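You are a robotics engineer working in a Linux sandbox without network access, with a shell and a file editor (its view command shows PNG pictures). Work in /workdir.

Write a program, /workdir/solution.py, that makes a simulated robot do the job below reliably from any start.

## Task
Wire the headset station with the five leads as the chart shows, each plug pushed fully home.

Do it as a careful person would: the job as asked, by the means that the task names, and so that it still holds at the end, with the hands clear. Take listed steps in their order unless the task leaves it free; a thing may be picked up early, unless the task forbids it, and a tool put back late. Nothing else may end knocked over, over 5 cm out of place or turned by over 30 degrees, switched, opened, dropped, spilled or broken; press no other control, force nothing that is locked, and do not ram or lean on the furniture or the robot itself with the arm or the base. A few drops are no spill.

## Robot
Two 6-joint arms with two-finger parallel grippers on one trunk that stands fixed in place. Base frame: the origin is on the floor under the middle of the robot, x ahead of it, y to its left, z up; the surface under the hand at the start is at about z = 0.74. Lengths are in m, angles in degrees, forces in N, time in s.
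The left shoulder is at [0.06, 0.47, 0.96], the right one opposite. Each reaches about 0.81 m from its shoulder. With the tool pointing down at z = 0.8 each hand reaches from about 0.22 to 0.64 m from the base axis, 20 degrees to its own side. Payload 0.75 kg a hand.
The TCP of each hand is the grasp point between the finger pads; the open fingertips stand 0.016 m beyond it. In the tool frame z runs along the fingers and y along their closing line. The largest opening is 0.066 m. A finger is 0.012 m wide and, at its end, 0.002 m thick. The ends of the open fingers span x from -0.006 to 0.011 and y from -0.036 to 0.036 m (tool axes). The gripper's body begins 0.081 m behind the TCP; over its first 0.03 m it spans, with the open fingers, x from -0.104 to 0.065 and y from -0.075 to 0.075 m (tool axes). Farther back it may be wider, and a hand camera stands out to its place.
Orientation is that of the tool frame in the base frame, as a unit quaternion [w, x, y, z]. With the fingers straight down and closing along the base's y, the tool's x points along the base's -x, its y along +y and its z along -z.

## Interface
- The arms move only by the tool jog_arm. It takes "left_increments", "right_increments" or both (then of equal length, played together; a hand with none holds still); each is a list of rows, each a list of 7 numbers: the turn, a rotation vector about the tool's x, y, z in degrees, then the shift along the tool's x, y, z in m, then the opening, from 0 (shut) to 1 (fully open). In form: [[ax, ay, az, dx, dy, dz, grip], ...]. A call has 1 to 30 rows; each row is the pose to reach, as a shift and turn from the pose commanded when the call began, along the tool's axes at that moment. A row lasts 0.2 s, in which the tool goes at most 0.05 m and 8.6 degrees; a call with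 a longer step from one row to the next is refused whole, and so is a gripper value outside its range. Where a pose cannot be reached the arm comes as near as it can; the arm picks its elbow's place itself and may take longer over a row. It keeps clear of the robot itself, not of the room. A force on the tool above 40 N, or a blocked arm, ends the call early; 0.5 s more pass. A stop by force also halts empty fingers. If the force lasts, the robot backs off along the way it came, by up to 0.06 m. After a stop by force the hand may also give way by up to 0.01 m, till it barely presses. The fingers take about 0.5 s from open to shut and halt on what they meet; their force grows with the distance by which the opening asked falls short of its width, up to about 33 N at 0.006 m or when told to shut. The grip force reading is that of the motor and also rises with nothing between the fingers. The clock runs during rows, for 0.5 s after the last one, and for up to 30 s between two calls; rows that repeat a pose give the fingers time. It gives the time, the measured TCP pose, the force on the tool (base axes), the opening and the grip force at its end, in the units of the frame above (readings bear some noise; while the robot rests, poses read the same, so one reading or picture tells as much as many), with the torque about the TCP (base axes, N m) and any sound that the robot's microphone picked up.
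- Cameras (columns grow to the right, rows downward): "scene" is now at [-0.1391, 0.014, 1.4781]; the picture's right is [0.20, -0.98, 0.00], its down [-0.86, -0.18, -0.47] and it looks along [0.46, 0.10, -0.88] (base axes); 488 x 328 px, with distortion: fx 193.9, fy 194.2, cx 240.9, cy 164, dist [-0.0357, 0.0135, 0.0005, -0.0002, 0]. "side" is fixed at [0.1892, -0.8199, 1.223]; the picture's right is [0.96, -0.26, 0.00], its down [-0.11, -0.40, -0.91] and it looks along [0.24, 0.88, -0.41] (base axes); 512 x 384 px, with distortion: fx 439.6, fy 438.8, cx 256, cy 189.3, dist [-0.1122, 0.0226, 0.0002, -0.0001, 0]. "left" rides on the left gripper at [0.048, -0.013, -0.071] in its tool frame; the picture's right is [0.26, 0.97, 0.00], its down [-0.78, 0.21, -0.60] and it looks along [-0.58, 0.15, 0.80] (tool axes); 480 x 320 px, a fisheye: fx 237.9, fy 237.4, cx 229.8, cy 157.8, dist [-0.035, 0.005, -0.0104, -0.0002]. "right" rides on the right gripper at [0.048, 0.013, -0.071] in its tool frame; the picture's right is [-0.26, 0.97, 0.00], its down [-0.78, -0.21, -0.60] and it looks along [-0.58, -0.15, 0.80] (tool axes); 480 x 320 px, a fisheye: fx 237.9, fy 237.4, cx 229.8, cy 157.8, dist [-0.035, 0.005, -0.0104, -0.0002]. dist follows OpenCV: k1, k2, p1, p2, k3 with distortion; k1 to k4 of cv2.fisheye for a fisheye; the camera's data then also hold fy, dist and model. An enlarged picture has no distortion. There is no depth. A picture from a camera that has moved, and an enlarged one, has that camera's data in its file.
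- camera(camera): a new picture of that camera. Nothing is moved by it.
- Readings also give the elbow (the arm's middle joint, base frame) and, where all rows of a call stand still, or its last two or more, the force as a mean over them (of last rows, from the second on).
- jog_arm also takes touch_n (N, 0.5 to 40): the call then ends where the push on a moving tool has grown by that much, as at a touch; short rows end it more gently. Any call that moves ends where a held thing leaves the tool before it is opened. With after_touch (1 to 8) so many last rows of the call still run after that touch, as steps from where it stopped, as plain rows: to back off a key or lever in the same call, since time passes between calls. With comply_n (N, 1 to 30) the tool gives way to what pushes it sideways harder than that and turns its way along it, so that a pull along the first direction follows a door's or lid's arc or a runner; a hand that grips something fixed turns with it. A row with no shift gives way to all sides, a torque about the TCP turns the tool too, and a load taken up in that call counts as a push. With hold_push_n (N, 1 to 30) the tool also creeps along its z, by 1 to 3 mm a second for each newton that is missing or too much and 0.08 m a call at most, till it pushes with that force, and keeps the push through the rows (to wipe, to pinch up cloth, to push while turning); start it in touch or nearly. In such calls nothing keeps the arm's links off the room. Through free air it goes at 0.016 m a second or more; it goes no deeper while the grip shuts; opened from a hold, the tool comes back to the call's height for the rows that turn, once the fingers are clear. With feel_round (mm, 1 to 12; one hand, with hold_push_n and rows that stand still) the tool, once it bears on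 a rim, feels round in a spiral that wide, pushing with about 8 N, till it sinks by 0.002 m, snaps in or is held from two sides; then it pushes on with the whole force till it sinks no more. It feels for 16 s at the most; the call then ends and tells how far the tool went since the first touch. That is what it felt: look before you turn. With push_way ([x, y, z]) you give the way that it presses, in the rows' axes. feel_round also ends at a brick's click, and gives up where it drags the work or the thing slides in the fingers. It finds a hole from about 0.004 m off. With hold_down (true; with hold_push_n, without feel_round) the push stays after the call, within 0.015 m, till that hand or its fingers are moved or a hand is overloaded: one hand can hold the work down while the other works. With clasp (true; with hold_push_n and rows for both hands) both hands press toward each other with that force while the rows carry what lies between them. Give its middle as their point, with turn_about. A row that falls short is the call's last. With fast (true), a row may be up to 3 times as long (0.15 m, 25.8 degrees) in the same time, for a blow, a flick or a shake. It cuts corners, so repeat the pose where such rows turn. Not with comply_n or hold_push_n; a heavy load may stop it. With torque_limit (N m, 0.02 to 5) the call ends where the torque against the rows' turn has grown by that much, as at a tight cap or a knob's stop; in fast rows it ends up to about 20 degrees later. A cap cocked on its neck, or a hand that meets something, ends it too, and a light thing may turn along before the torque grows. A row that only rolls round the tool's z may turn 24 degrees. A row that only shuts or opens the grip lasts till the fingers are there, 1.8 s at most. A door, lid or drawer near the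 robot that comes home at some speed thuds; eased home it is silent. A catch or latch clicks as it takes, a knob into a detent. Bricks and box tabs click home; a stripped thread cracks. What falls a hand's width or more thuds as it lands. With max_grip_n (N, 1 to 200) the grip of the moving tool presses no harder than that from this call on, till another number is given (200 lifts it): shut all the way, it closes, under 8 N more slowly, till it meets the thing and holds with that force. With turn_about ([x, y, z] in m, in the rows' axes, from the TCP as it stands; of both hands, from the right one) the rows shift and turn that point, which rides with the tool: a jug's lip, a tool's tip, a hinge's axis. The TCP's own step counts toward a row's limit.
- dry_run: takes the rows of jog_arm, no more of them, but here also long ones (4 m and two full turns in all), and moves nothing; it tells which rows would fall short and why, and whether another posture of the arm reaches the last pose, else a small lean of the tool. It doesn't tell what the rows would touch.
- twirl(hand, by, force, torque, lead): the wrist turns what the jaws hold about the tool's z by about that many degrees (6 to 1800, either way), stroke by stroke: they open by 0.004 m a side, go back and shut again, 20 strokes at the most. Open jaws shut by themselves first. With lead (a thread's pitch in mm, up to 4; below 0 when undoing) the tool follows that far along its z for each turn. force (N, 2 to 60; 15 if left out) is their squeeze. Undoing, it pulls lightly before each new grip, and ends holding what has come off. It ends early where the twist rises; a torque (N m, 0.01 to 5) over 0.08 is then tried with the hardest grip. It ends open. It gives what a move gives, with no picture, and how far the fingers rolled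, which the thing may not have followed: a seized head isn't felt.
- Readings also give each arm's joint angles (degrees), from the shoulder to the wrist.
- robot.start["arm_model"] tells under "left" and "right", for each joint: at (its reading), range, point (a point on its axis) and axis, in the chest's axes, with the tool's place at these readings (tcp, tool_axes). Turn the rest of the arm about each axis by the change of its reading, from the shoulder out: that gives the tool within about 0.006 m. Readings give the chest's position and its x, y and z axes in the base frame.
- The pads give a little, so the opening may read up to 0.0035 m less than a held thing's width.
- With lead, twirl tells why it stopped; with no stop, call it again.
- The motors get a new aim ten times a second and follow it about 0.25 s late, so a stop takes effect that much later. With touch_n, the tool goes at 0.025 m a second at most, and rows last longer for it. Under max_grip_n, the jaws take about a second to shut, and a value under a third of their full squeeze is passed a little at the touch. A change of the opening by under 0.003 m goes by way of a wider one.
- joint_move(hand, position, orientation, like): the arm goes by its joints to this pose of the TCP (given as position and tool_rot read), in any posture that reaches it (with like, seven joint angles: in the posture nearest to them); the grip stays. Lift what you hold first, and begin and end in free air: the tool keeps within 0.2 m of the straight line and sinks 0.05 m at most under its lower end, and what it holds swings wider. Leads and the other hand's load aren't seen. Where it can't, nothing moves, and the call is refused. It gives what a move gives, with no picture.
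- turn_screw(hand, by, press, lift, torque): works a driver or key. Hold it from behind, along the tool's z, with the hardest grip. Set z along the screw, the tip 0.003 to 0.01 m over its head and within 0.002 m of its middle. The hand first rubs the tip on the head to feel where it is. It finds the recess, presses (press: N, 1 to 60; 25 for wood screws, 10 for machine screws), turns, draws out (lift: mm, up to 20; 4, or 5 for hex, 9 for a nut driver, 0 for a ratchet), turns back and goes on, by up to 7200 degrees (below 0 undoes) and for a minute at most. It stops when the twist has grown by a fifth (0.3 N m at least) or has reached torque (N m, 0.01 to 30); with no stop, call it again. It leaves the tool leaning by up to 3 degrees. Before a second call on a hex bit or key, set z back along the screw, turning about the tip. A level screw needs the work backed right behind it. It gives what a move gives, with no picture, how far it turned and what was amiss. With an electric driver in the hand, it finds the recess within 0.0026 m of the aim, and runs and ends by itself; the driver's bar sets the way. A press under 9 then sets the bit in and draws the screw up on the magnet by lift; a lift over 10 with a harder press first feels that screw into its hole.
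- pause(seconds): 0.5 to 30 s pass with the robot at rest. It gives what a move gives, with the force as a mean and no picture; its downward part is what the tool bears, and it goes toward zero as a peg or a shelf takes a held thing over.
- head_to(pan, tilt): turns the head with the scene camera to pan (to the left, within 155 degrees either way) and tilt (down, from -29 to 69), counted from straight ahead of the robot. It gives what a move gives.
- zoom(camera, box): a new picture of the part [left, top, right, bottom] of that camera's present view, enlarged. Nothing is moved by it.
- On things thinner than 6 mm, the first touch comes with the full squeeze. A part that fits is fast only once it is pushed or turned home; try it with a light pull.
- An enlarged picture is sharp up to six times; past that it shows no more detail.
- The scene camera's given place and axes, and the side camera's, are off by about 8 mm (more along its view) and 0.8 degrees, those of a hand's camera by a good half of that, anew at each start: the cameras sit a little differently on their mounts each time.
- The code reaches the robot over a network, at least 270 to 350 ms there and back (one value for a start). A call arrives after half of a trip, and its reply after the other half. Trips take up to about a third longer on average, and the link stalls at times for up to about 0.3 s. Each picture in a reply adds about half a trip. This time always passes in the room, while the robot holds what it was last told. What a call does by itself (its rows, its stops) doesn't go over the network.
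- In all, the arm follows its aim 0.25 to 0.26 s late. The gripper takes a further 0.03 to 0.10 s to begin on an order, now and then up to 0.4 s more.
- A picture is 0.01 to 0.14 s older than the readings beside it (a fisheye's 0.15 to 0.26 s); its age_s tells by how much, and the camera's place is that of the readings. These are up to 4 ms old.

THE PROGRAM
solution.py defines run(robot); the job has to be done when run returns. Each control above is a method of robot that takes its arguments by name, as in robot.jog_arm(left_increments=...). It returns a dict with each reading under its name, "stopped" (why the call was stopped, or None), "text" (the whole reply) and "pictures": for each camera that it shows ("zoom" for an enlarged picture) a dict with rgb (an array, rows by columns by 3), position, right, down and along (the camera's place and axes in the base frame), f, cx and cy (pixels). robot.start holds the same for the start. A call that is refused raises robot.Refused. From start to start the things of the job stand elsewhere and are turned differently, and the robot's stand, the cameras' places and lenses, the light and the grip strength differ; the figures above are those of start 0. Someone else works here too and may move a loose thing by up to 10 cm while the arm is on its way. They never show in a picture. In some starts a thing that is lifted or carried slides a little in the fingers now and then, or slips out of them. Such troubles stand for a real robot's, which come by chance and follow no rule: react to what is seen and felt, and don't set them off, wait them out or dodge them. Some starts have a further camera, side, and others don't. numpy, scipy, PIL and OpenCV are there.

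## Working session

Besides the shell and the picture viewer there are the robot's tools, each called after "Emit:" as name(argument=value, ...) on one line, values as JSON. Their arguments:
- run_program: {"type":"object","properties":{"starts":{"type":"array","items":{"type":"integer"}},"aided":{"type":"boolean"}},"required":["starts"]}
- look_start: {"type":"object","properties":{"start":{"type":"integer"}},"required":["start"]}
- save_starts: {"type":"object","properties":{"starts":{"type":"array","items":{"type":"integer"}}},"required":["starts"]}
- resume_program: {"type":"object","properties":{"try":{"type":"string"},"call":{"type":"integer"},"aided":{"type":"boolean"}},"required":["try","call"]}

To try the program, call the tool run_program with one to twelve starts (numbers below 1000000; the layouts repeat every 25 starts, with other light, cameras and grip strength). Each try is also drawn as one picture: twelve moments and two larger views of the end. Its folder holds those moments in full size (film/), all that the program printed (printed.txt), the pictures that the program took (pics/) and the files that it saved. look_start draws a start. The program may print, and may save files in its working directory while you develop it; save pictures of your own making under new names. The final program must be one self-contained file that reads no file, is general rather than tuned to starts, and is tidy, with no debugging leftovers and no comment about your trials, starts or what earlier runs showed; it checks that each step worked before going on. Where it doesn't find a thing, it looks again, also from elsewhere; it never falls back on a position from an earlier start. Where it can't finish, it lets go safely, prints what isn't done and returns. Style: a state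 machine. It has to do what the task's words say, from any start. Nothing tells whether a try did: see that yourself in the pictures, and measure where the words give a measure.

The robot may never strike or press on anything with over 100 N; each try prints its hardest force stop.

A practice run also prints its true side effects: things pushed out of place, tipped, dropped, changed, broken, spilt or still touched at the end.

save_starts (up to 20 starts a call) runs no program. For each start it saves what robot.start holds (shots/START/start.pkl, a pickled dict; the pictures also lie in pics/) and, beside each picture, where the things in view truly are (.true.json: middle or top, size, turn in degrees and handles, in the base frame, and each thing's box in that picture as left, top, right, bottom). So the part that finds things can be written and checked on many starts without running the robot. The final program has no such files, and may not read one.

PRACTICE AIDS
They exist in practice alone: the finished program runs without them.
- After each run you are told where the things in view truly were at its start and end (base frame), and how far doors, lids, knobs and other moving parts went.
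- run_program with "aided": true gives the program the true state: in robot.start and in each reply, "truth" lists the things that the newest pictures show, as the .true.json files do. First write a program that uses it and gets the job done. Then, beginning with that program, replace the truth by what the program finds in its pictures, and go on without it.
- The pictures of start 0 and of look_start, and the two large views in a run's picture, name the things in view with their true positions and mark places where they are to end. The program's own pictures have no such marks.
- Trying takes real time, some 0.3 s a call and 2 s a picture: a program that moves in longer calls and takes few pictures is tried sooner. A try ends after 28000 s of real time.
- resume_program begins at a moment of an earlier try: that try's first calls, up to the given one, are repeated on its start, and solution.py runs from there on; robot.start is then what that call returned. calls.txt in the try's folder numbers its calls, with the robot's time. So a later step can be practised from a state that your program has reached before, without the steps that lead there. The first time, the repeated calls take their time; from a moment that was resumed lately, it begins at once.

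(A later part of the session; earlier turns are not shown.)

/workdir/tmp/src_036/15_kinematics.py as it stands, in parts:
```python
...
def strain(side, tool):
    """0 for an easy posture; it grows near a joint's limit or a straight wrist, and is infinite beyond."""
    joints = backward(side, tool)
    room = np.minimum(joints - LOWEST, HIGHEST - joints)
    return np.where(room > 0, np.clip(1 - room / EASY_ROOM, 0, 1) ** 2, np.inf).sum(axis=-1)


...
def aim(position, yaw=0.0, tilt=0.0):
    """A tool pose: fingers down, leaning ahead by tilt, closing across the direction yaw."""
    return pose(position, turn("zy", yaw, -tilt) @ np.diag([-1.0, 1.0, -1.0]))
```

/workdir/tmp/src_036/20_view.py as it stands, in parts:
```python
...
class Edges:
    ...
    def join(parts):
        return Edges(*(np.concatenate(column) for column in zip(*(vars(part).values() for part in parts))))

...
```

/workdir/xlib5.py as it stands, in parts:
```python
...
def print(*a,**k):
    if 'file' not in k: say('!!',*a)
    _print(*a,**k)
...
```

```bash
cd /workdir; sed -n 258,298p src/70_wiring.py; cat xlib5.py; cat runs/037_start201/printed.txt; cat runs/037_start207/printed.txt; ls runs/037_start201 | head; tail -5 runs/037_start207/calls.txt
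```

```text
        moves = [parting(*pair) for pair in itertools.combinations(courses(tables, loose), 2)]
        for socket, step in filter(None, moves):
            self.socket, self.step, self.lying, self.changes = socket, step, loose[socket], 0
            self.plan = self.make_plan(socket, self.lying, self.planner.picks(self.lying, tables), ())
            if self.plan is not None and self.misses[socket] < 3 and self.partings > 0:
                self.partings -= 1
                return self.sight_socket
        self.partings = self.step = None
        for record in (self.setbacks, self.relays, self.misses, self.begun):
            record.clear()
        return self.choose

    def choose(self):
        """Picks the next plug: one of the lead whose turn it is, or one that this lead's loop would cover."""
        loose, planner = self.all_loose(), self.planner
        order = planner.lead_order(self.open_colours(), loose)
        first = min(order, key=lambda colour: (sum(self.setbacks[socket] for socket in self.open_sockets(colour)) // 5,
                                               colour not in self.begun))
        in_the_way = {socket: (first, *order[:order.index(socket.colour)]) for socket, lying in loose.items()
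                      if socket.colour != first and lying.score > 0.5 and planner.covering(first, lying.middle) > 0.4
                      and self.evictions[socket] < 3 and self.setbacks[socket] < 5}
        wanted = in_the_way or dict.fromkeys(self.open_sockets(first), ())
        plans = {socket: self.make_plan(socket, loose[socket], planner.picks(loose[socket], planner.tables), make_way)
                 for socket, make_way in wanted.items() if socket in loose}

        def trouble(socket):
            plan, other = plans.get(socket), loose.get(partner(socket))
            if plan is None:
                return math.inf
            goal = plan.spot if wanted[socket] else self.station.home(socket)
            ys = sorted([loose[socket].middle[1], goal[1, 3]])
            crosses = other is not None and ys[0] < other.middle[1] < ys[1]
            return min(plan.cost, 1 + plan.cost / 3) + 2 * crosses + 0.7 * self.setbacks[socket]

        socket = self.socket = min(wanted, key=trouble)
        self.lying, self.plan, self.make_way, self.changes = loose.get(socket), plans.get(socket), wanted[socket], 0
        if self.misses[socket] >= (1 if self.plan is None else 3):
            return self.tug
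        return self.search if self.plan is None else self.sight_socket

    def tug(self):


# ======================= dev logging =======================
import pickle, os, time, sys
np.set_printoptions(precision=1,suppress=True,linewidth=200)
def wrapped(d): return (d+180.0)%360.0-180.0
def six(T): return step_of(T)/spread(1,1)
def say(*a):
    with open('out.txt','a') as f: print(*a,file=f)
_print=print
def print(*a,**k):
    if 'file' not in k: say('!!',*a)
    _print(*a,**k)
G={}
class Spy:
    def __init__(s,robot): s.r=robot; s.start=robot.start; s.Refused=robot.Refused; s.n=0; s.calls=0; s.truth=robot.start.get('truth'); s.last=robot.start; s.tag=''; s.fn=None
    def __getattr__(s,name):
        f=getattr(s.r,name)
        def call(**kw):
            r=f(**kw); s.calls+=1
            if name=='zoom':
                s.n+=1; os.makedirs('v',exist_ok=True); s.truth=r.get('truth'); s.fn=f'v/{s.n:03d}_{kw["camera"][0]}_{s.tag}'; s.pic=r['pictures']['zoom']
                cv2.imwrite(s.fn+'.jpg',s.pic['rgb'][:,:,::-1],[1,96]); G['over']=None
            elif 'left_position' in r: s.last=r
            ex=[l for l in r['text'].split('\n') if 'heard' in l or 'reach' in l or 'stop' in l and not l.startswith('stops so')]
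            if ex or r.get('stopped'): say('   >>',s.calls,name,r.get('stopped'),ex)
            return r
        return call
def overlay(view,P,col):
    R=G['R']
    if G.get('over') is None: G['over']=np.clip(view.rgb*1.4,0,255).astype(np.uint8)[...,::-1].copy()
    for u,w in view.project(P):
        if abs(u)<5000 and abs(w)<5000: cv2.circle(G['over'],(int(u*16),int(w*16)),8,col,-1,cv2.LINE_AA,4)
    cv2.imwrite(R.fn+'_o.jpg',G['over'],[1,92])
def keep(name,view,*args):
    v={k:x for k,x in vars(view).items() if k not in('rgb','smooth','grey','hidden')}; v['hidden']=np.packbits(view.hidden>0)
    with open(G['R'].fn+'.pkl','ab') as f: pickle.dump((name,v,[getattr(a,'name',getattr(a,'label',a)) for a in args],G['R'].truth),f)
def wrap(name,after):
    f=globals()[name]
    def g(*a,**k):
        r=f(*a,**k)
        try: after(r,*a,**k)
        except Exception as e: say('logfail',name,repr(e))
        return r
    globals()[name]=g
def _face(r,view,device,port,starts,expected,sigma):
    keep('face',view,device,port,expected,sigma); at=pose([0,port.y*MM,0])
    say('     face',G['R'].n,device.name,port.label,'%.2f'%r.share,r.count,'d',six(inverse(expected@at)@r.pose@at),'sg',r.sigma/spread(1,1),'at',six(view.pose@r.pose@at)); overlay(view,apply(r.pose,face_edges(device).points[::2]),(0,255,0))
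wrap('fit_round_port',_face)
def _best(r,fits): G['best']=r
wrap('best_fit',_best)
def _pl(r,*a): G['best']=r
wrap('fit_plug',_pl)
def near_truth(plug,P):
    T=[t for t in (G['R'].truth or []) if 'plug' in t['name']]
    if not T: return ''
    m=apply(P,[(plug.tip[0]-BOOT[0]-plug.body[0])/2*MM,0,0]); t=min(T,key=lambda t:np.linalg.norm(m-t['centre']))
    return f"true {t['name']} d{(m-t['centre'])/MM} yaw {wrapped(heading(P)-t['yaw']-90):.0f} tilt {t['tilt']}"
def _see_lying(f):
    def g(W,shapes,size,within):
        G['meas']=[]; thought=W.lying; t=f(W,shapes,size,within); R=G['R']; view=G['table'].view
        keep('lying2',view,W.socket.colour,[(x.name,x.tipped) for x in shapes],(thought.shape.name,thought.shape.tipped,thought.pose),within)
        l=W.lying
        say('     lying',R.n,'OK' if t else 'NO',l.shape.name+'*'*l.shape.tipped,'%.2f'%l.score,six(l.pose),near_truth(l.shape,l.pose),'|',' '.join('%s%s:%.2f>%.2f'%(m.shape.name,'*'*m.shape.tipped,a.score,m.score) for a,m in G['meas']))
        for m in ([l] if t else [m for _,m in G['meas']]):
            P=inverse(view.pose)@m.pose; overlay(view,apply(P,plug_edges(view,m.shape,P).points),(255,0,255) if t else (0,0,255))
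        return t
    return g
Wiring.see_lying=_see_lying(Wiring.see_lying)
_measure=Tabletop.measure
def measure(s,colour,guesses,rank):
    r=_measure(s,colour,guesses,rank); G['meas'].append((max(guesses,key=lambda g:g.score),r)); return r
Tabletop.measure=measure
_tinit=Tabletop.__init__
def tinit(s,view,station,nearest):
    _tinit(s,view,station,nearest); G['table']=s; s.fn=G['R'].fn
    keep('table',view,{d.name:f for d,f in station.fronts.items()},[CHART.index(k) for k in station.filled],nearest)
Tabletop.__init__=tinit
_loose=Wiring.loose_plugs
def loose_plugs(W,colour):
    r=_loose(W,colour); say('     loose',colour,' '.join('%s%s(%.0f %.0f %.0f %.2f)'%(l.shape.name,'*'*l.shape.tipped,*l.middle[:2]/MM,heading(l.pose),l.score) for l in r.values())); return r
Wiring.loose_plugs=loose_plugs
_order=Planner.lead_order
def lead_order(s,colours,loose):
    r=_order(s,colours,loose); say('     order',r); return r
Planner.lead_order=lead_order
_tip=Wiring.tip
def tip(W):
    r=_tip(W)
    if G['R'].tag=='push' and G.get('lasttip')!=G['R'].calls: say('       tip',G['R'].calls,r,'F',np.array(G['R'].last[W.hand.side+'_wrist_force'])); G['lasttip']=G['R'].calls
    return r
Wiring.tip=tip
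def _held(r,view,plug,tool,held):
    f=G['best']; keep('held',view,plug,tool,held); say('     held',G['R'].n,plug.name,'%.2f'%f.share,f.count,'d',six(inverse(tool@held)@f.pose),'sg',f.sigma/spread(1,1),'OK' if r is not None else 'NO'); overlay(view,apply(f.pose,plug_edges(view,plug,f.pose).points),(255,0,255))
wrap('fit_held',_held)
def _gap(r,view,plug,home):
    f=G['best']; keep('gap',view,plug,home); say('     gap',G['R'].n,plug.name,'%.2f'%f.share,f.count,six(inverse(home)@f.pose),r); overlay(view,apply(f.pose,plug_edges(view,plug,f.pose).points),(255,0,255))
wrap('seated_gap',_gap)
wrap('fit_mount',lambda r,view,told,width: say('     mount',None if r is None else (r-told)[:3,3]/MM))
wrap('finger_gaps',lambda r,t,*a: say('     gaps',np.round(r,2).tolist()) if G['R'].tag=='grasp' else None)
_follow=Arm.follow
def follow(s,path,free=True,bend=0.0):
    d=_follow(s,path,free,bend)
    if G['R'].tag in G.get('verbose',('grasp','put_down','take_out','tug')): say('       move',G['R'].calls,s.side[0],'err',(s.pose-path[-1])[:3,3]/MM,six(inverse(path[-1])@s.pose)[3:],'F',np.array(G['R'].last[s.side+'_wrist_force']),'w %.1f'%(s.width/MM))
    return d
Arm.follow=follow
def snapshot(W,name):
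    def strip(o): return {k:v for k,v in vars(o).items() if k not in('robot','hands','head','tables','wide')}
    def enc(x):
        if isinstance(x,Socket): return ('#S',CHART.index(x))
        if isinstance(x,Device): return ('#D',x.name)
        if isinstance(x,Plug): return ('#P',x.name,x.tipped)
        if isinstance(x,Planner): return ('#O','Planner',enc(dict(failed=x.failed,refused=x.refused,tables=[])))
        if isinstance(x,(Station,Plan,Hold,Lying)): return ('#O',type(x).__name__,enc(vars(x)))
        if isinstance(x,dict): return ('#d',type(x).__name__,[(enc(k),enc(v)) for k,v in x.items()])
        if isinstance(x,(list,tuple,set)): return ('#l',type(x).__name__,[enc(v) for v in x])
        return x
    os.makedirs('s',exist_ok=True)
    pickle.dump(dict(W=enc(strip(W)),H={h:enc(strip(a)) for h,a in W.hands.items()},head=None if W.head is None else W.head.pose,calls=W.robot.calls,n=W.robot.n,state=name),open(f's/{W.robot.calls}.pkl','wb'))
def dec(x):
    if not(isinstance(x,tuple) and x and isinstance(x[0],str) and x[0][:1]=='#'): return x
    if x[0]=='#S': return CHART[x[1]]
    if x[0]=='#D': return DEVICES[x[1]]
    if x[0]=='#P': return {p.name:p for p in(USB_A,USB_C,HDMI,RJ45,BARREL)}[x[1]].shapes()[x[2]]
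    if x[0]=='#O': o=object.__new__(globals()[x[1]]); o.__dict__.update(dec(x[2])); return o
    if x[0]=='#d': return {'dict':dict,'Counter':Counter}[x[1]]({dec(k):dec(v) for k,v in x[2]})
    return {'list':list,'tuple':tuple,'set':set}[x[1]](dec(v) for v in x[2])
def restore(R,f,cls=None):
    d=pickle.load(open(f,'rb')); s0=pickle.load(open(os.path.dirname(f)+'/start.pkl','rb')); R.start=s0
    W=(cls or Wiring)(R); W.__dict__.update(dec(d['W']))
    for h in SIDE: W.hands[h].__dict__.update(dec(d['H'][h]))
    if W.planner: W.planner.station=W.station
    if d['head'] is not None: W.head=Head.__new__(Head); W.head.robot=R; W.head.pose=d['head']
    R.calls=d['calls']; R.n=d['n']; return W,getattr(W,d['state'])
def traced(W,state,stop=lambda W,name:False):
    R=W.robot; t0=time.time(); os.makedirs('s',exist_ok=True); pickle.dump(R.start,open('s/start.pkl','wb'))
    while state is not None:
        name=state.__name__; R.tag=name; snapshot(W,name)
        if stop(W,name): break
        info=''
        if name in('sight_socket','grasp'): info=f"{W.socket} {W.plan.hold} cost {W.plan.cost:.2f} spot {None if W.plan.spot is None else W.plan.spot[:2,3]/MM} lying {W.lying.pose[:3,3]/MM} {heading(W.lying.pose):.0f}{' TIPPED'*W.lying.shape.tipped}{' WAY '+W.make_way[0] if W.make_way else ''}"
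        say(f'[{R.calls} t{R.last["clock"]:.0f} r{time.time()-t0:.0f}]',name,info)
        try: state=state()
        except Exception:
            import traceback; say('!! CRASH',traceback.format_exc()); raise
    say('END',R.calls,R.last['clock'],time.time()-t0)
def begin(robot):
    R=G['R']=Spy(robot); return R
_play=Arm.play
def play(s,poses):
    d=_play(s,poses); r=G['R'].last
    with open('moves.pkl','ab') as f: pickle.dump(dict(call=G['R'].calls,tag=G['R'].tag,side=s.side,ok=d,cmd=backward(s.side,s.command),q=s.joints,F=r[s.side+'_wrist_force'],M=r[s.side+'_moment'],mean=r.get(s.side+'_mean force')),f)
    return d
Arm.play=play

_str=Tabletop.stretches
def stretches(s,colour):
    r=_str(s,colour); say('     stretches',len(r),' '.join('(%.0f %.0f %.0f %.2f)'%(*l.middle[:2]/MM,heading(l.pose),l.score) for l in r[:6]))
    if s is G['table']:
        for l in r: overlay(s.view,apply(inverse(s.view.pose)@l.pose,box(range(-20,1,2),[0],[0])*MM),(0,int(255*l.score),255))
    return r
Tabletop.stretches=stretches
_tg=Planner.tugging
def tugging(s,socket,lying):
    r=_tg(s,socket,lying); say('     tugging',None if r is None else (r[0].middle/MM,heading(r[0].pose),r[1])); return r
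Planner.tugging=tugging

def _part(r,one,other):
    X=crossings(one,other)
    if X: say('     cross',one.colour,other.colour,[(t,(p[:2]/MM).round().tolist()) for p,t in X],'MOVE',r and (str(r[0]),r[1][:2,3]/MM,round(heading(r[1]))))
wrap('parting',_part)
white lead, charger INPUT: the plug has come out of its socket
white lead, charger INPUT: the fingers have not shut on the plug alone
white lead, charger INPUT: the plug has come out of its socket
white lead, power supply USB: the plug has come out of its socket
white lead, power supply USB: the fingers have not shut on the plug alone
blue lead, link unit USB: the plug has come out of its socket
blue lead, mini computer USB: the plug has come out of its socket
white lead, charger INPUT: the plug has come out of its socket
white lead, charger INPUT: the plug is no longer to be seen
blue lead, link unit USB: the fingers have not shut on the plug alone
blue lead, mini computer USB: the fingers have not shut on the plug alone
white lead, charger INPUT: the plug is no longer to be seen
white lead, charger INPUT: the plug is no longer to be seen
white lead, charger INPUT: the plug is to be drawn out by its lead
blue lead, link unit USB: the plug has come out of its socket
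blue lead, mini computer USB: the plug has come out of its socket
white lead, charger INPUT: no such plug where it seemed to lie
white lead, charger INPUT: the plug can't be reached
white lead, charger INPUT: the plug is to be drawn out by its lead
white lead, power supply USB: the plug has come out of its socket
red lead, link unit DC: the plug is not fully home
blue lead, link unit USB: the plug has come out of its socket
blue lead, mini computer USB: the plug has come out of its socket
white lead, charger INPUT: the plug has come out of its socket
Not done: white lead, charger INPUT.
blue lead, link unit USB: the plug has come out of its socket
calls.txt
film
film.png
pics
printed.txt
solution.py
501 1300.3 s jog_arm
502 1300.6 s zoom
503 1303.4 s jog_arm
504 1303.9 s zoom
505 1308.2 s jog_arm
```

```bash
cd /workdir; cat tmp/top2.py; ls runs/037_start201/pics | sed -n 1,400p | grep -v json | tr '\n' ' ' | cut -c1-3000; grep -c . runs/037_start201/calls.txt
```

```text
# top-down surveys of an unlogged run
import sys,json; sys.path.insert(0,'/workdir')
from dev import *
def views(run):
    out=[]
    for f in sorted(glob.glob(f'/workdir/runs/{run}/pics/*_zoom.png'),key=lambda f:int(f.split('/')[-1].split('_')[0])):
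        d=json.load(open(f[:-4]+'.json')); d['rgb']=cv2.imread(f)[...,::-1]; out.append((f.split('/')[-1].split('_')[0],d))
    return out
def top(pair,k,yr,xr=(0.2,0.56)):
    xs=np.arange(xr[1],xr[0],-1/k); ys=np.arange(yr[1],yr[0],-1/k); P=np.stack([*np.meshgrid(xs,ys,indexing='ij'),np.full((len(xs),len(ys)),TABLE+0.003)],-1)
    out=np.zeros(P.shape,np.uint8); best=np.full(P.shape[:2],1e9)
    for v in pair:
        px=v.pixels_of(P); d=np.abs(px[...,0]-v.width/2)
        im=cv2.remap(bgr(v,1.2),px[...,0].astype(np.float32),px[...,1].astype(np.float32),cv2.INTER_CUBIC); m=d<best; out[m]=im[m]; best[m]=d[m]
    return out
if __name__=='__main__':
    S=[(n,View(d)) for n,d in views(sys.argv[1]) if d['rgb'].shape[0]<400][1:]
    a,b=map(int,sys.argv[2:4]); yr=tuple(map(float,sys.argv[4:6])); k=490/(yr[1]-yr[0]); ims=[]
    for (n,u),(_,v) in list(zip(S[::2],S[1::2]))[a:b]:
        im=top((u,v),k,yr); cv2.putText(im,n,(4,16),0,0.6,(0,255,255),2); ims.append(im)
    while len(ims)%4: ims.append(0*ims[0])
    cv2.imwrite('/workdir/tmp/m.png',np.vstack([np.hstack(ims[i:i+4]) for i in range(0,len(ims),4)]))
000_left.png 000_right.png 000_scene.png 000_side.png 004_zoom.png 009_zoom.png 013_zoom.png 016_zoom.png 018_zoom.png 021_zoom.png 025_zoom.png 027_zoom.png 030_zoom.png 031_zoom.png 034_zoom.png 036_zoom.png 052_zoom.png 053_zoom.png 056_zoom.png 058_zoom.png 072_zoom.png 073_zoom.png 076_zoom.png 078_zoom.png 081_zoom.png 089_zoom.png 092_zoom.png 1001_zoom.png 1003_zoom.png 1005_zoom.png 1007_zoom.png 1010_zoom.png 1013_zoom.png 1015_zoom.png 1017_zoom.png 1018_zoom.png 1020_zoom.png 1022_zoom.png 1024_zoom.png 1031_zoom.png 1033_zoom.png 1045_zoom.png 1046_zoom.png 1048_zoom.png 1051_zoom.png 1053_zoom.png 105_zoom.png 1062_zoom.png 1064_zoom.png 106_zoom.png 1076_zoom.png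 1078_zoom.png 1080_zoom.png 1082_zoom.png 1084_zoom.png 1086_zoom.png 1088_zoom.png 1090_zoom.png 1093_zoom.png 1096_zoom.png 1099_zoom.png 109_zoom.png 1101_zoom.png 1103_zoom.png 1105_zoom.png 1106_zoom.png 1108_zoom.png 1110_zoom.png 1112_zoom.png 1119_zoom.png 111_zoom.png 1121_zoom.png 1135_zoom.png 1137_zoom.png 1139_zoom.png 113_zoom.png 1141_zoom.png 1143_zoom.png 1145_zoom.png 1147_zoom.png 1150_zoom.png 1152_zoom.png 1154_zoom.png 1156_zoom.png 1157_zoom.png 1159_zoom.png 1161_zoom.png 1163_zoom.png 1171_zoom.png 1173_zoom.png 1189_zoom.png 1191_zoom.png 1193_zoom.png 1195_zoom.png 1197_zoom.png 1200_zoom.png 1202_zoom.png 1204_zoom.png 1206_zoom.png 122_zoom.png 124_zoom.png 135_zoom.png 136_zoom.png 139_zoom.png 141_zoom.png 152_zoom.png 153_zoom.png 156_zoom.png 158_zoom.png 169_zoom.png 170_zoom.png 173_zoom.png 175_zoom.png 177_zoom.png 185_zoom.png 187_zoom.png 204_zoom.png 205_zoom.png 208_zoom.png 210_zoom.png 221_zoom.png 222_zoom.png 224_zoom.png 226_zoom.png 229_zoom.png 236_zoom.png 238_zoom.png 250_zoom.png 251_zoom.png 254_zoom.png 256_zoom.png 268_zoom.png 269_zoom.png 271_zoom.png 273_zoom.png 275_zoom.png 284_zoom.png 286_zoom.png 299_zoom.png 300_zoom.png 302_zoom.png 304_zoom.png 306_zoom.png 315_zoom.png 317_zoom.png 329_zoom.png 330_zoom.png 332_zoom.png 334_zoom.png 345_zoom.png 346_zoom.png 348_zoom.png 350_zoom.png 352_zoom.png 361_zoom.png 363_zoom.png 377_zoom.png 378_zoom.png 380_zoom.png 383_zoom.png 385_zoom.png 393_zoom.png 395_zoom.png 411_zoom.png 412_zoom.png 414_zoom.png 416_zoom.png 418_zoom.png 427_zoom.png 429_zoom.png 442_zoom.png 444_zoom.png 446_zoom.png 448_zoom.png 450_zoom.png 453_zoom.png 455_zoom.png 458_zoom.png 460_zoom.png 462_zoom.png 464_zoom.png 465_zoom.png 468_zoom.png 470_zoom.png 479_zoom.png 480_zoom.png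 483_zoom.png 485_zoom.png 498_zoom.png 499_zoom.png 501_zoom.png 504_zoom.png 506_zoom.png 515_zoom.png 517_zoom.png 530_zoom.png 531_zoom.png 533_zoom.png 536_zoom.png 538_zoom.png 
1138
```

```bash
cd /workdir; python3 tmp/top2.py 037_start201 10 22 -0.35 0.45; python3 -c "
import cv2; print(cv2.imread('/workdir/tmp/m.png').shape)"; sed -n 370,470p runs/037_start201/calls.txt | tr '\n' ';' | cut -c1-2600
```

```text
(663, 1960, 3)
370 979.2 s zoom;371 982.4 s jog_arm;372 984.6 s jog_arm;373 986.5 s jog_arm;374 988.6 s jog_arm;375 991.9 s jog_arm;376 997.6 s jog_arm;377 1000.2 s jog_arm;378 1000.6 s zoom;379 1003.3 s jog_arm;380 1003.7 s zoom;381 1006.4 s jog_arm;382 1008.7 s jog_arm;383 1011.5 s jog_arm;384 1013.9 s jog_arm;385 1016.1 s jog_arm;386 1018.6 s jog_arm;387 1020.5 s jog_arm;388 1022.4 s jog_arm;389 1024.3 s jog_arm;390 1026.4 s jog_arm;391 1029.0 s jog_arm;392 1033.7 s jog_arm;393 1034.1 s zoom;394 1036.2 s jog_arm;395 1036.6 s zoom;396 1039.7 s jog_arm;397 1040.1 s zoom;398 1043.4 s jog_arm;399 1043.7 s zoom;400 1047.2 s jog_arm;401 1047.6 s zoom;402 1051.0 s jog_arm;403 1051.3 s zoom;404 1054.6 s jog_arm;405 1055.0 s zoom;406 1059.9 s jog_arm;407 1064.6 s jog_arm;408 1065.0 s zoom;409 1067.7 s jog_arm;410 1068.1 s zoom;411 1071.2 s jog_arm;412 1071.6 s zoom;413 1076.1 s jog_arm;414 1076.5 s zoom;415 1077.0 s zoom;416 1085.8 s jog_arm;417 1091.9 s jog_arm;418 1092.2 s zoom;419 1095.8 s jog_arm;420 1096.2 s zoom;421 1099.5 s jog_arm;422 1101.8 s jog_arm;423 1103.9 s jog_arm;424 1105.5 s jog_arm;425 1108.2 s jog_arm;426 1115.1 s jog_arm;427 1121.6 s jog_arm;428 1122.0 s zoom;429 1122.5 s zoom;430 1131.5 s jog_arm;431 1137.6 s jog_arm;432 1137.9 s zoom;433 1141.3 s jog_arm;434 1141.7 s zoom;435 1145.1 s jog_arm;436 1147.5 s jog_arm;437 1149.6 s jog_arm;438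 1153.0 s jog_arm;439 1159.8 s jog_arm;440 1166.7 s jog_arm;441 1168.5 s jog_arm;442 1171.0 s jog_arm;443 1172.7 s jog_arm;444 1175.3 s jog_arm;445 1179.4 s jog_arm;446 1179.8 s zoom;447 1180.3 s zoom;448 1186.7 s jog_arm;449 1187.0 s zoom;450 1194.2 s jog_arm;451 1195.2 s jog_arm;452 1195.6 s zoom;453 1200.5 s jog_arm;454 1200.8 s zoom;455 1204.3 s jog_arm;456 1206.9 s jog_arm;457 1208.8 s jog_arm;458 1210.8 s jog_arm;459 1214.1 s jog_arm;460 1221.0 s jog_arm;461 1222.1 s jog_arm;462 1224.8 s jog_arm;463 1225.1 s zoom;464 1228.0 s jog_arm;465 1228.4 s zoom;466 1230.8 s jog_arm;467 1233.1 s jog_arm;468 1235.7 s jog_arm;469 1238.1 s jog_arm;470 1240.4 s jog_arm;
```

View /workdir/tmp/m.png

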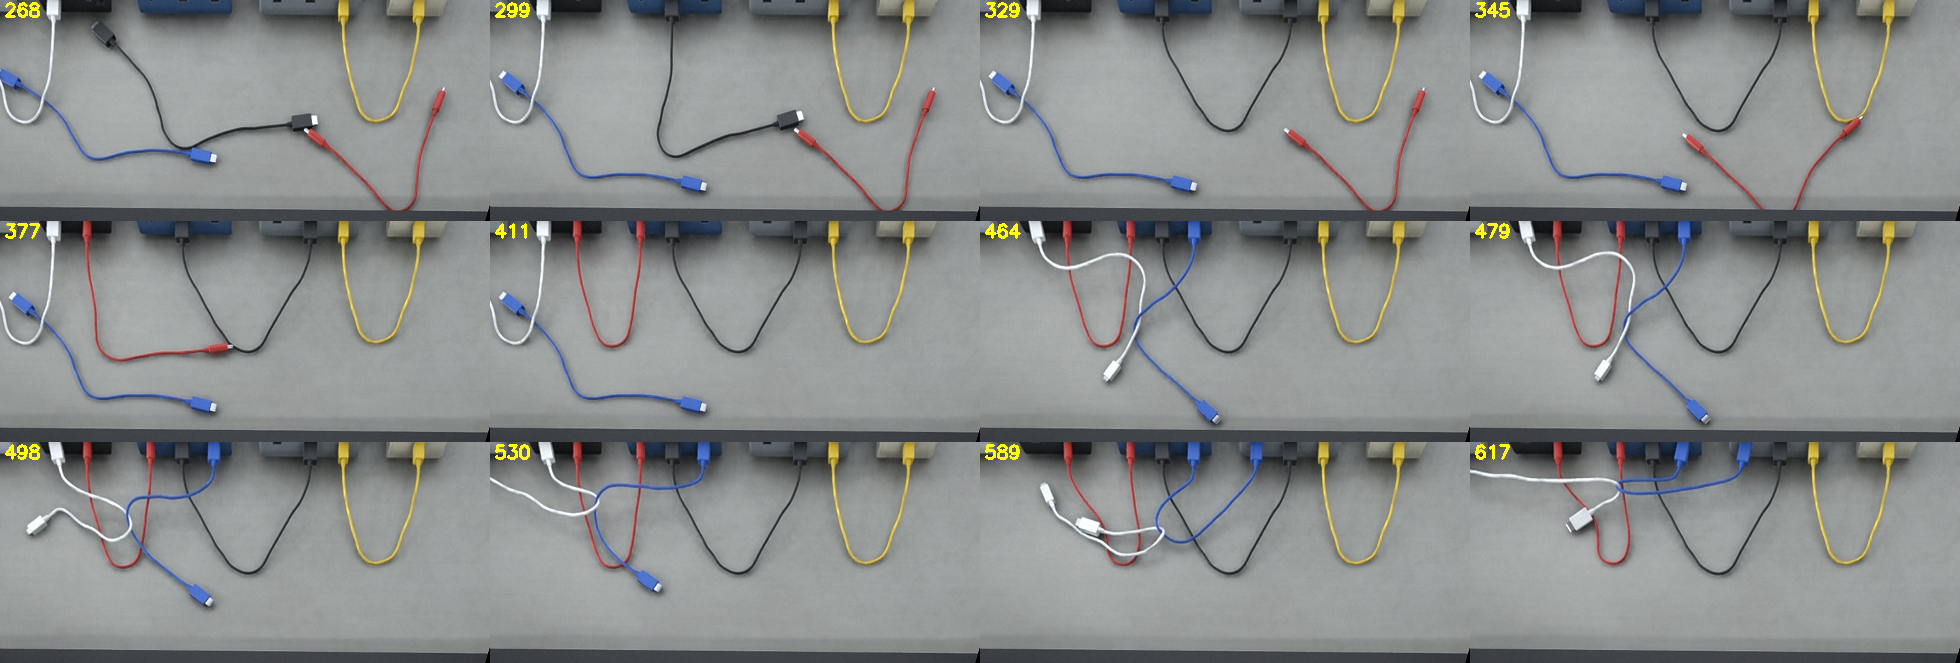

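```bash
cd /workdir; python3 tmp/top2.py 037_start207 9 17 -0.4 0.4; cat tmp/last.py; python3 - <<'E'
import re,glob
for run in ('037_start201','037_start207'):
    L=[l.split() for l in open(f'runs/{run}/calls.txt') if l[0].isdigit()]
    z=[int(l[0]) for l in L if l[-1]=='zoom']
    P=sorted(int(f.split('/')[-1].split('_')[0]) for f in glob.glob(f'runs/{run}/pics/*_zoom.png'))
    print(run,len(z),len(P),[(p,c) for (p,c),c2 in zip(zip(P,z),z[1:]) if c2==c+1])
E
```

```text
import sys,glob,cv2,numpy as np
rows=[]
for run in sys.argv[1:]:
    fs=sorted(glob.glob(f'/workdir/runs/{run}/pics/*_zoom.png'),key=lambda f:int(f.split('/')[-1].split('_')[0]))[-10:]
    ims=[cv2.resize(np.clip(cv2.imread(f)[90:390,90:390]*1.35,0,255).astype(np.uint8),(196,196),interpolation=cv2.INTER_AREA)[::-1,::-1].copy() for f in fs]
    cv2.putText(ims[0],run[9:],(3,16),0,0.6,(0,255,255),2); rows.append(np.hstack(ims))
cv2.imwrite('/workdir/tmp/m.png',np.vstack(rows))
037_start201 339 339 [(30, 23), (52, 39), (72, 55), (105, 82), (135, 108), (152, 123), (169, 138), (204, 170), (221, 185), (250, 212), (268, 228), (299, 257), (329, 285), (345, 300), (377, 331), (411, 363), (464, 414), (479, 428), (498, 446), (530, 477), (589, 534), (617, 561), (632, 576), (689, 631), (725, 666), (737, 678), (753, 693), (781, 721), (797, 736), (826, 764), (838, 776), (848, 786), (885, 822), (890, 827), (895, 832), (922, 858), (954, 889), (1017, 951), (1045, 979), (1105, 1038), (1156, 1088)]
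037_start207 134 134 [(32, 25), (54, 41), (74, 57), (107, 84), (137, 110), (155, 126), (173, 142), (204, 170), (222, 186), (256, 217), (284, 243), (300, 258), (332, 288), (362, 316), (394, 347), (425, 376), (457, 407), (474, 423), (505, 453)]
```

View /workdir/tmp/m.png

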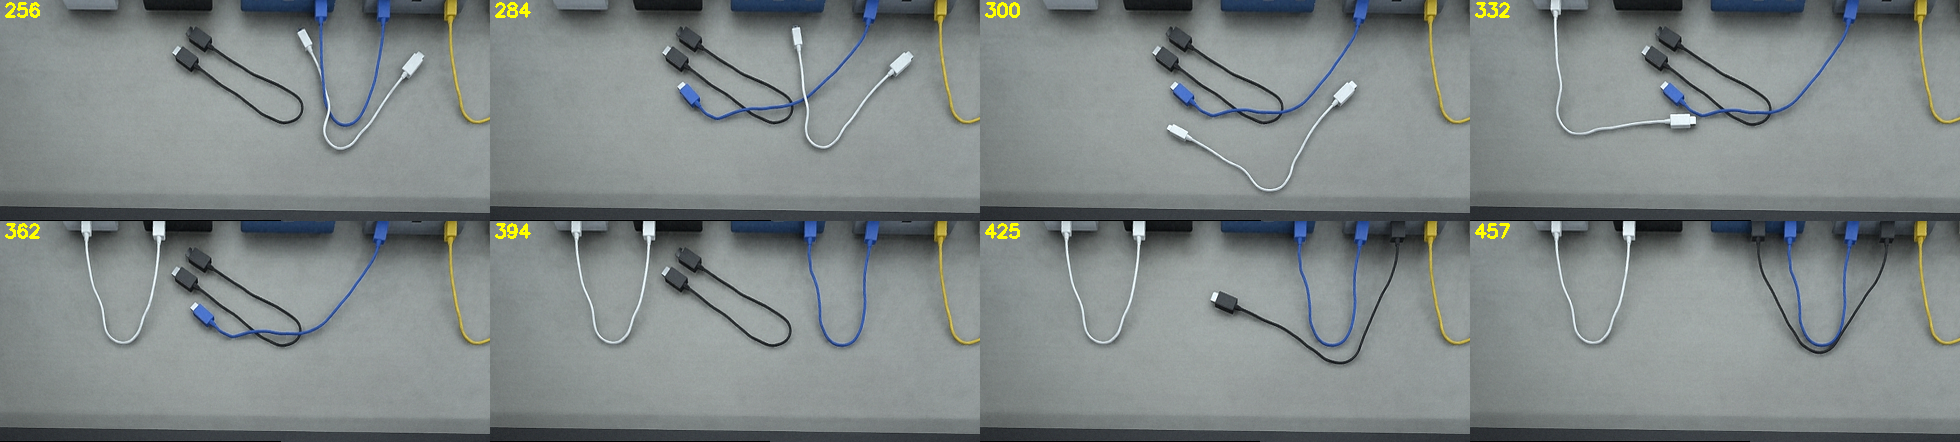

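```bash
cd /workdir; export OMP_NUM_THREADS=1 OPENBLAS_NUM_THREADS=1; cat src/15_kinematics.py | sed -n 1,78p; grep -n "def aim" -A8 src/10_geometry.py; python3 - <<'E'
import sys; sys.path.insert(0,'/workdir')
from dev import *
for x in (0.36,0.42):
  for z in (1.1,1.15,1.2,1.25):
    for tilt in (20,35,50,65):
        print(x,z,tilt,' '.join('%5.2f'%float(strain('left',aim([x,y,z],0,tilt))) for y in (-0.1,0,0.1,0.2,0.3,0.4,0.5)))
E
```

```text
# ---------------------------------------------------------------------------------------------
# The arms' kinematics. Joints, in degrees: base, shoulder, elbow, forearm roll, wrist, wrist roll
# ---------------------------------------------------------------------------------------------

SIDE = {"left": 1, "right": -1}
UPPER_ARM, FOREARM, HAND_LENGTH = np.array([0.06, 0.0, 0.30]), 0.30, 0.1995
LOWEST, HIGHEST = np.array([-120, -60, 25, -150, 9, -170]), np.array([120, 69.5, 165, 150, 122, 170])
EASY_ROOM = np.array([20, 16, 20, 80, 24, 30])
TOOL_AXES = np.array([[0, 0, 1], [0, 1, 0], [-1, 0, 0]], float)


def shoulder(side):
    return np.array([0.06, 0.47 * SIDE[side], 0.96])


def forward(side, joints):
    sign = SIDE[side]
    upper = pose(shoulder(side), turn("zy", -sign * joints[0], joints[1]))
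    lower = upper @ pose(UPPER_ARM, turn("y", joints[2] - 90))
    wrist = lower @ pose([FOREARM, 0, 0], turn("xyx", -sign * joints[3], joints[4], -sign * joints[5]))
    return wrist @ pose([HAND_LENGTH, 0, 0], TOOL_AXES)


def backward(side, tool):
    """The joints for a tool pose, or an array of them, with the elbow up and the wrist bent down."""
    def slope(rise, length):
        return np.degrees(np.arctan2(rise, length))

    def corner(a, b, opposite):
        return np.degrees(np.arccos(np.clip((a * a + b * b - opposite ** 2) / (2 * a * b), -1, 1)))

    x, y, z = np.moveaxis(tool[..., :3, 3] - HAND_LENGTH * tool[..., :3, 2] - shoulder(side), -1, 0)
    upper, span, offset = np.linalg.norm(UPPER_ARM), np.sqrt(x * x + y * y + z * z), slope(*UPPER_ARM[::2])
    base = slope(y, x)
    lift = slope(np.hypot(x, y), z) - corner(upper, span, FOREARM) - offset
    elbow = 180 - corner(upper, FOREARM, span) + offset
    rest = turn("yz", 90 - lift - elbow, -base) @ tool[..., :3, :3] @ TOOL_AXES.T
    bend = np.degrees(np.arccos(np.clip(rest[..., 0, 0], -1, 1)))
    roll, spin = slope(rest[..., 1, 0], -rest[..., 2, 0]), slope(rest[..., 0, 1], rest[..., 0, 2])
    return np.stack([-SIDE[side] * base, lift, elbow, -SIDE[side] * roll, bend, -SIDE[side] * spin], axis=-1)


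def strain(side, tool):
    """0 for an easy posture; it grows near a joint's limit or a straight wrist, and is infinite beyond."""
    joints = backward(side, tool)
    room = np.minimum(joints - LOWEST, HIGHEST - joints)
    return np.where(room > 0, np.clip(1 - room / EASY_ROOM, 0, 1) ** 2, np.inf).sum(axis=-1)


def jacobian(side, joints):
    """How the TCP shifts (m) and turns (rad) in the base frame, per degree of each joint."""
    here, columns = forward(side, joints), []
    for change in np.eye(6) * 0.01:
        there = forward(side, joints + change)
        columns.append(step_of(pose(there[:3, 3] - here[:3, 3], there[:3, :3] @ here[:3, :3].T)) / 0.01)
    return np.array(columns).T


def line(start, end, shift=0.03, degrees=6.0):
    """Poses from start, left out, to end, in steps no longer than those given."""
    whole = step_of(inverse(start) @ end)
    count = math.ceil(max(np.linalg.norm(whole[:3]) / shift, math.degrees(np.linalg.norm(whole[3:])) / degrees, 1))
    return [start @ pose_of(whole * k / count) for k in range(1, count + 1)]


def sweep(side, start, end, shift):
    """Like a line, but the tool turns as the joints take it: the wrist neither straightens nor wraps."""
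    first, last = backward(side, start), backward(side, end)
    count = math.ceil(max(distance(start, end) / shift, np.abs(last - first).max() / 7.5, 1))
    return [pose(start[:3, 3] + share * (end - start)[:3, 3], forward(side, first + share * (last - first))[:3, :3])
            for share in np.arange(1, count + 1) / count]


def aim(position, yaw=0.0, tilt=0.0):
    """A tool pose: fingers down, leaning ahead by tilt, closing across the direction yaw."""
    return pose(position, turn("zy", yaw, -tilt) @ np.diag([-1.0, 1.0, -1.0]))


0.36 1.1 20   inf   inf  0.00  0.00  0.00  0.00  0.00
0.36 1.1 35   inf  0.12  0.00  0.00  0.00  0.00  0.00
0.36 1.1 50   inf  0.00  0.00  0.00  0.00  0.00  0.00
0.36 1.1 65   inf  0.00  0.00  0.00  0.00  0.00  0.16
0.36 1.15 20   inf   inf  0.02  0.00  0.00  0.00  0.00
0.36 1.15 35   inf   inf  0.00  0.00  0.00  0.00  0.00
0.36 1.15 50   inf  0.05  0.00  0.00  0.00  0.00  0.00
0.36 1.15 65   inf  0.00  0.00  0.00  0.00  0.00  0.02
0.36 1.2 20   inf   inf   inf  0.04  0.00  0.00  0.00
0.36 1.2 35   inf   inf  0.00  0.00  0.00  0.00  0.00
0.36 1.2 50   inf   inf  0.00  0.00  0.00  0.00  0.00
0.36 1.2 65   inf  0.01  0.00  0.00  0.00  0.00  0.00
0.36 1.25 20   inf   inf   inf  1.08  0.20  0.10  0.09
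0.36 1.25 35   inf   inf   inf  0.00  0.00  0.00  0.00
0.36 1.25 50   inf   inf  0.00  0.00  0.00  0.00  0.00
0.36 1.25 65   inf   inf  0.00  0.00  0.00  0.00  0.00
0.42 1.1 20   inf   inf  0.00  0.00  0.00  0.00  0.00
0.42 1.1 35   inf   inf  0.00  0.00  0.00  0.00  0.00
0.42 1.1 50   inf  0.00  0.00  0.00  0.00  0.00  0.00
0.42 1.1 65   inf  0.00  0.00  0.00  0.00  0.15  0.49
0.42 1.15 20   inf   inf   inf  0.00  0.00  0.00  0.00
0.42 1.15 35   inf   inf  0.00  0.00  0.00  0.00  0.00
0.42 1.15 50   inf   inf  0.00  0.00  0.00  0.00  0.00
0.42 1.15 65   inf  0.00  0.00  0.00  0.00  0.01  0.10
0.42 1.2 20   inf   inf   inf  0.13  0.00  0.00  0.00
0.42 1.2 35   inf   inf  0.79  0.00  0.00  0.00  0.00
0.42 1.2 50   inf   inf  0.00  0.00  0.00  0.00  0.00
0.42 1.2 65   inf  0.62  0.00  0.00  0.00  0.00  0.00
0.42 1.25 20   inf   inf   inf   inf  0.35  0.13  0.11
0.42 1.25 35   inf   inf   inf  0.01  0.00  0.00  0.00
0.42 1.25 50   inf   inf  0.39  0.00  0.00  0.00  0.00
0.42 1.25 65   inf   inf  0.00  0.00  0.00  0.00  0.00
```

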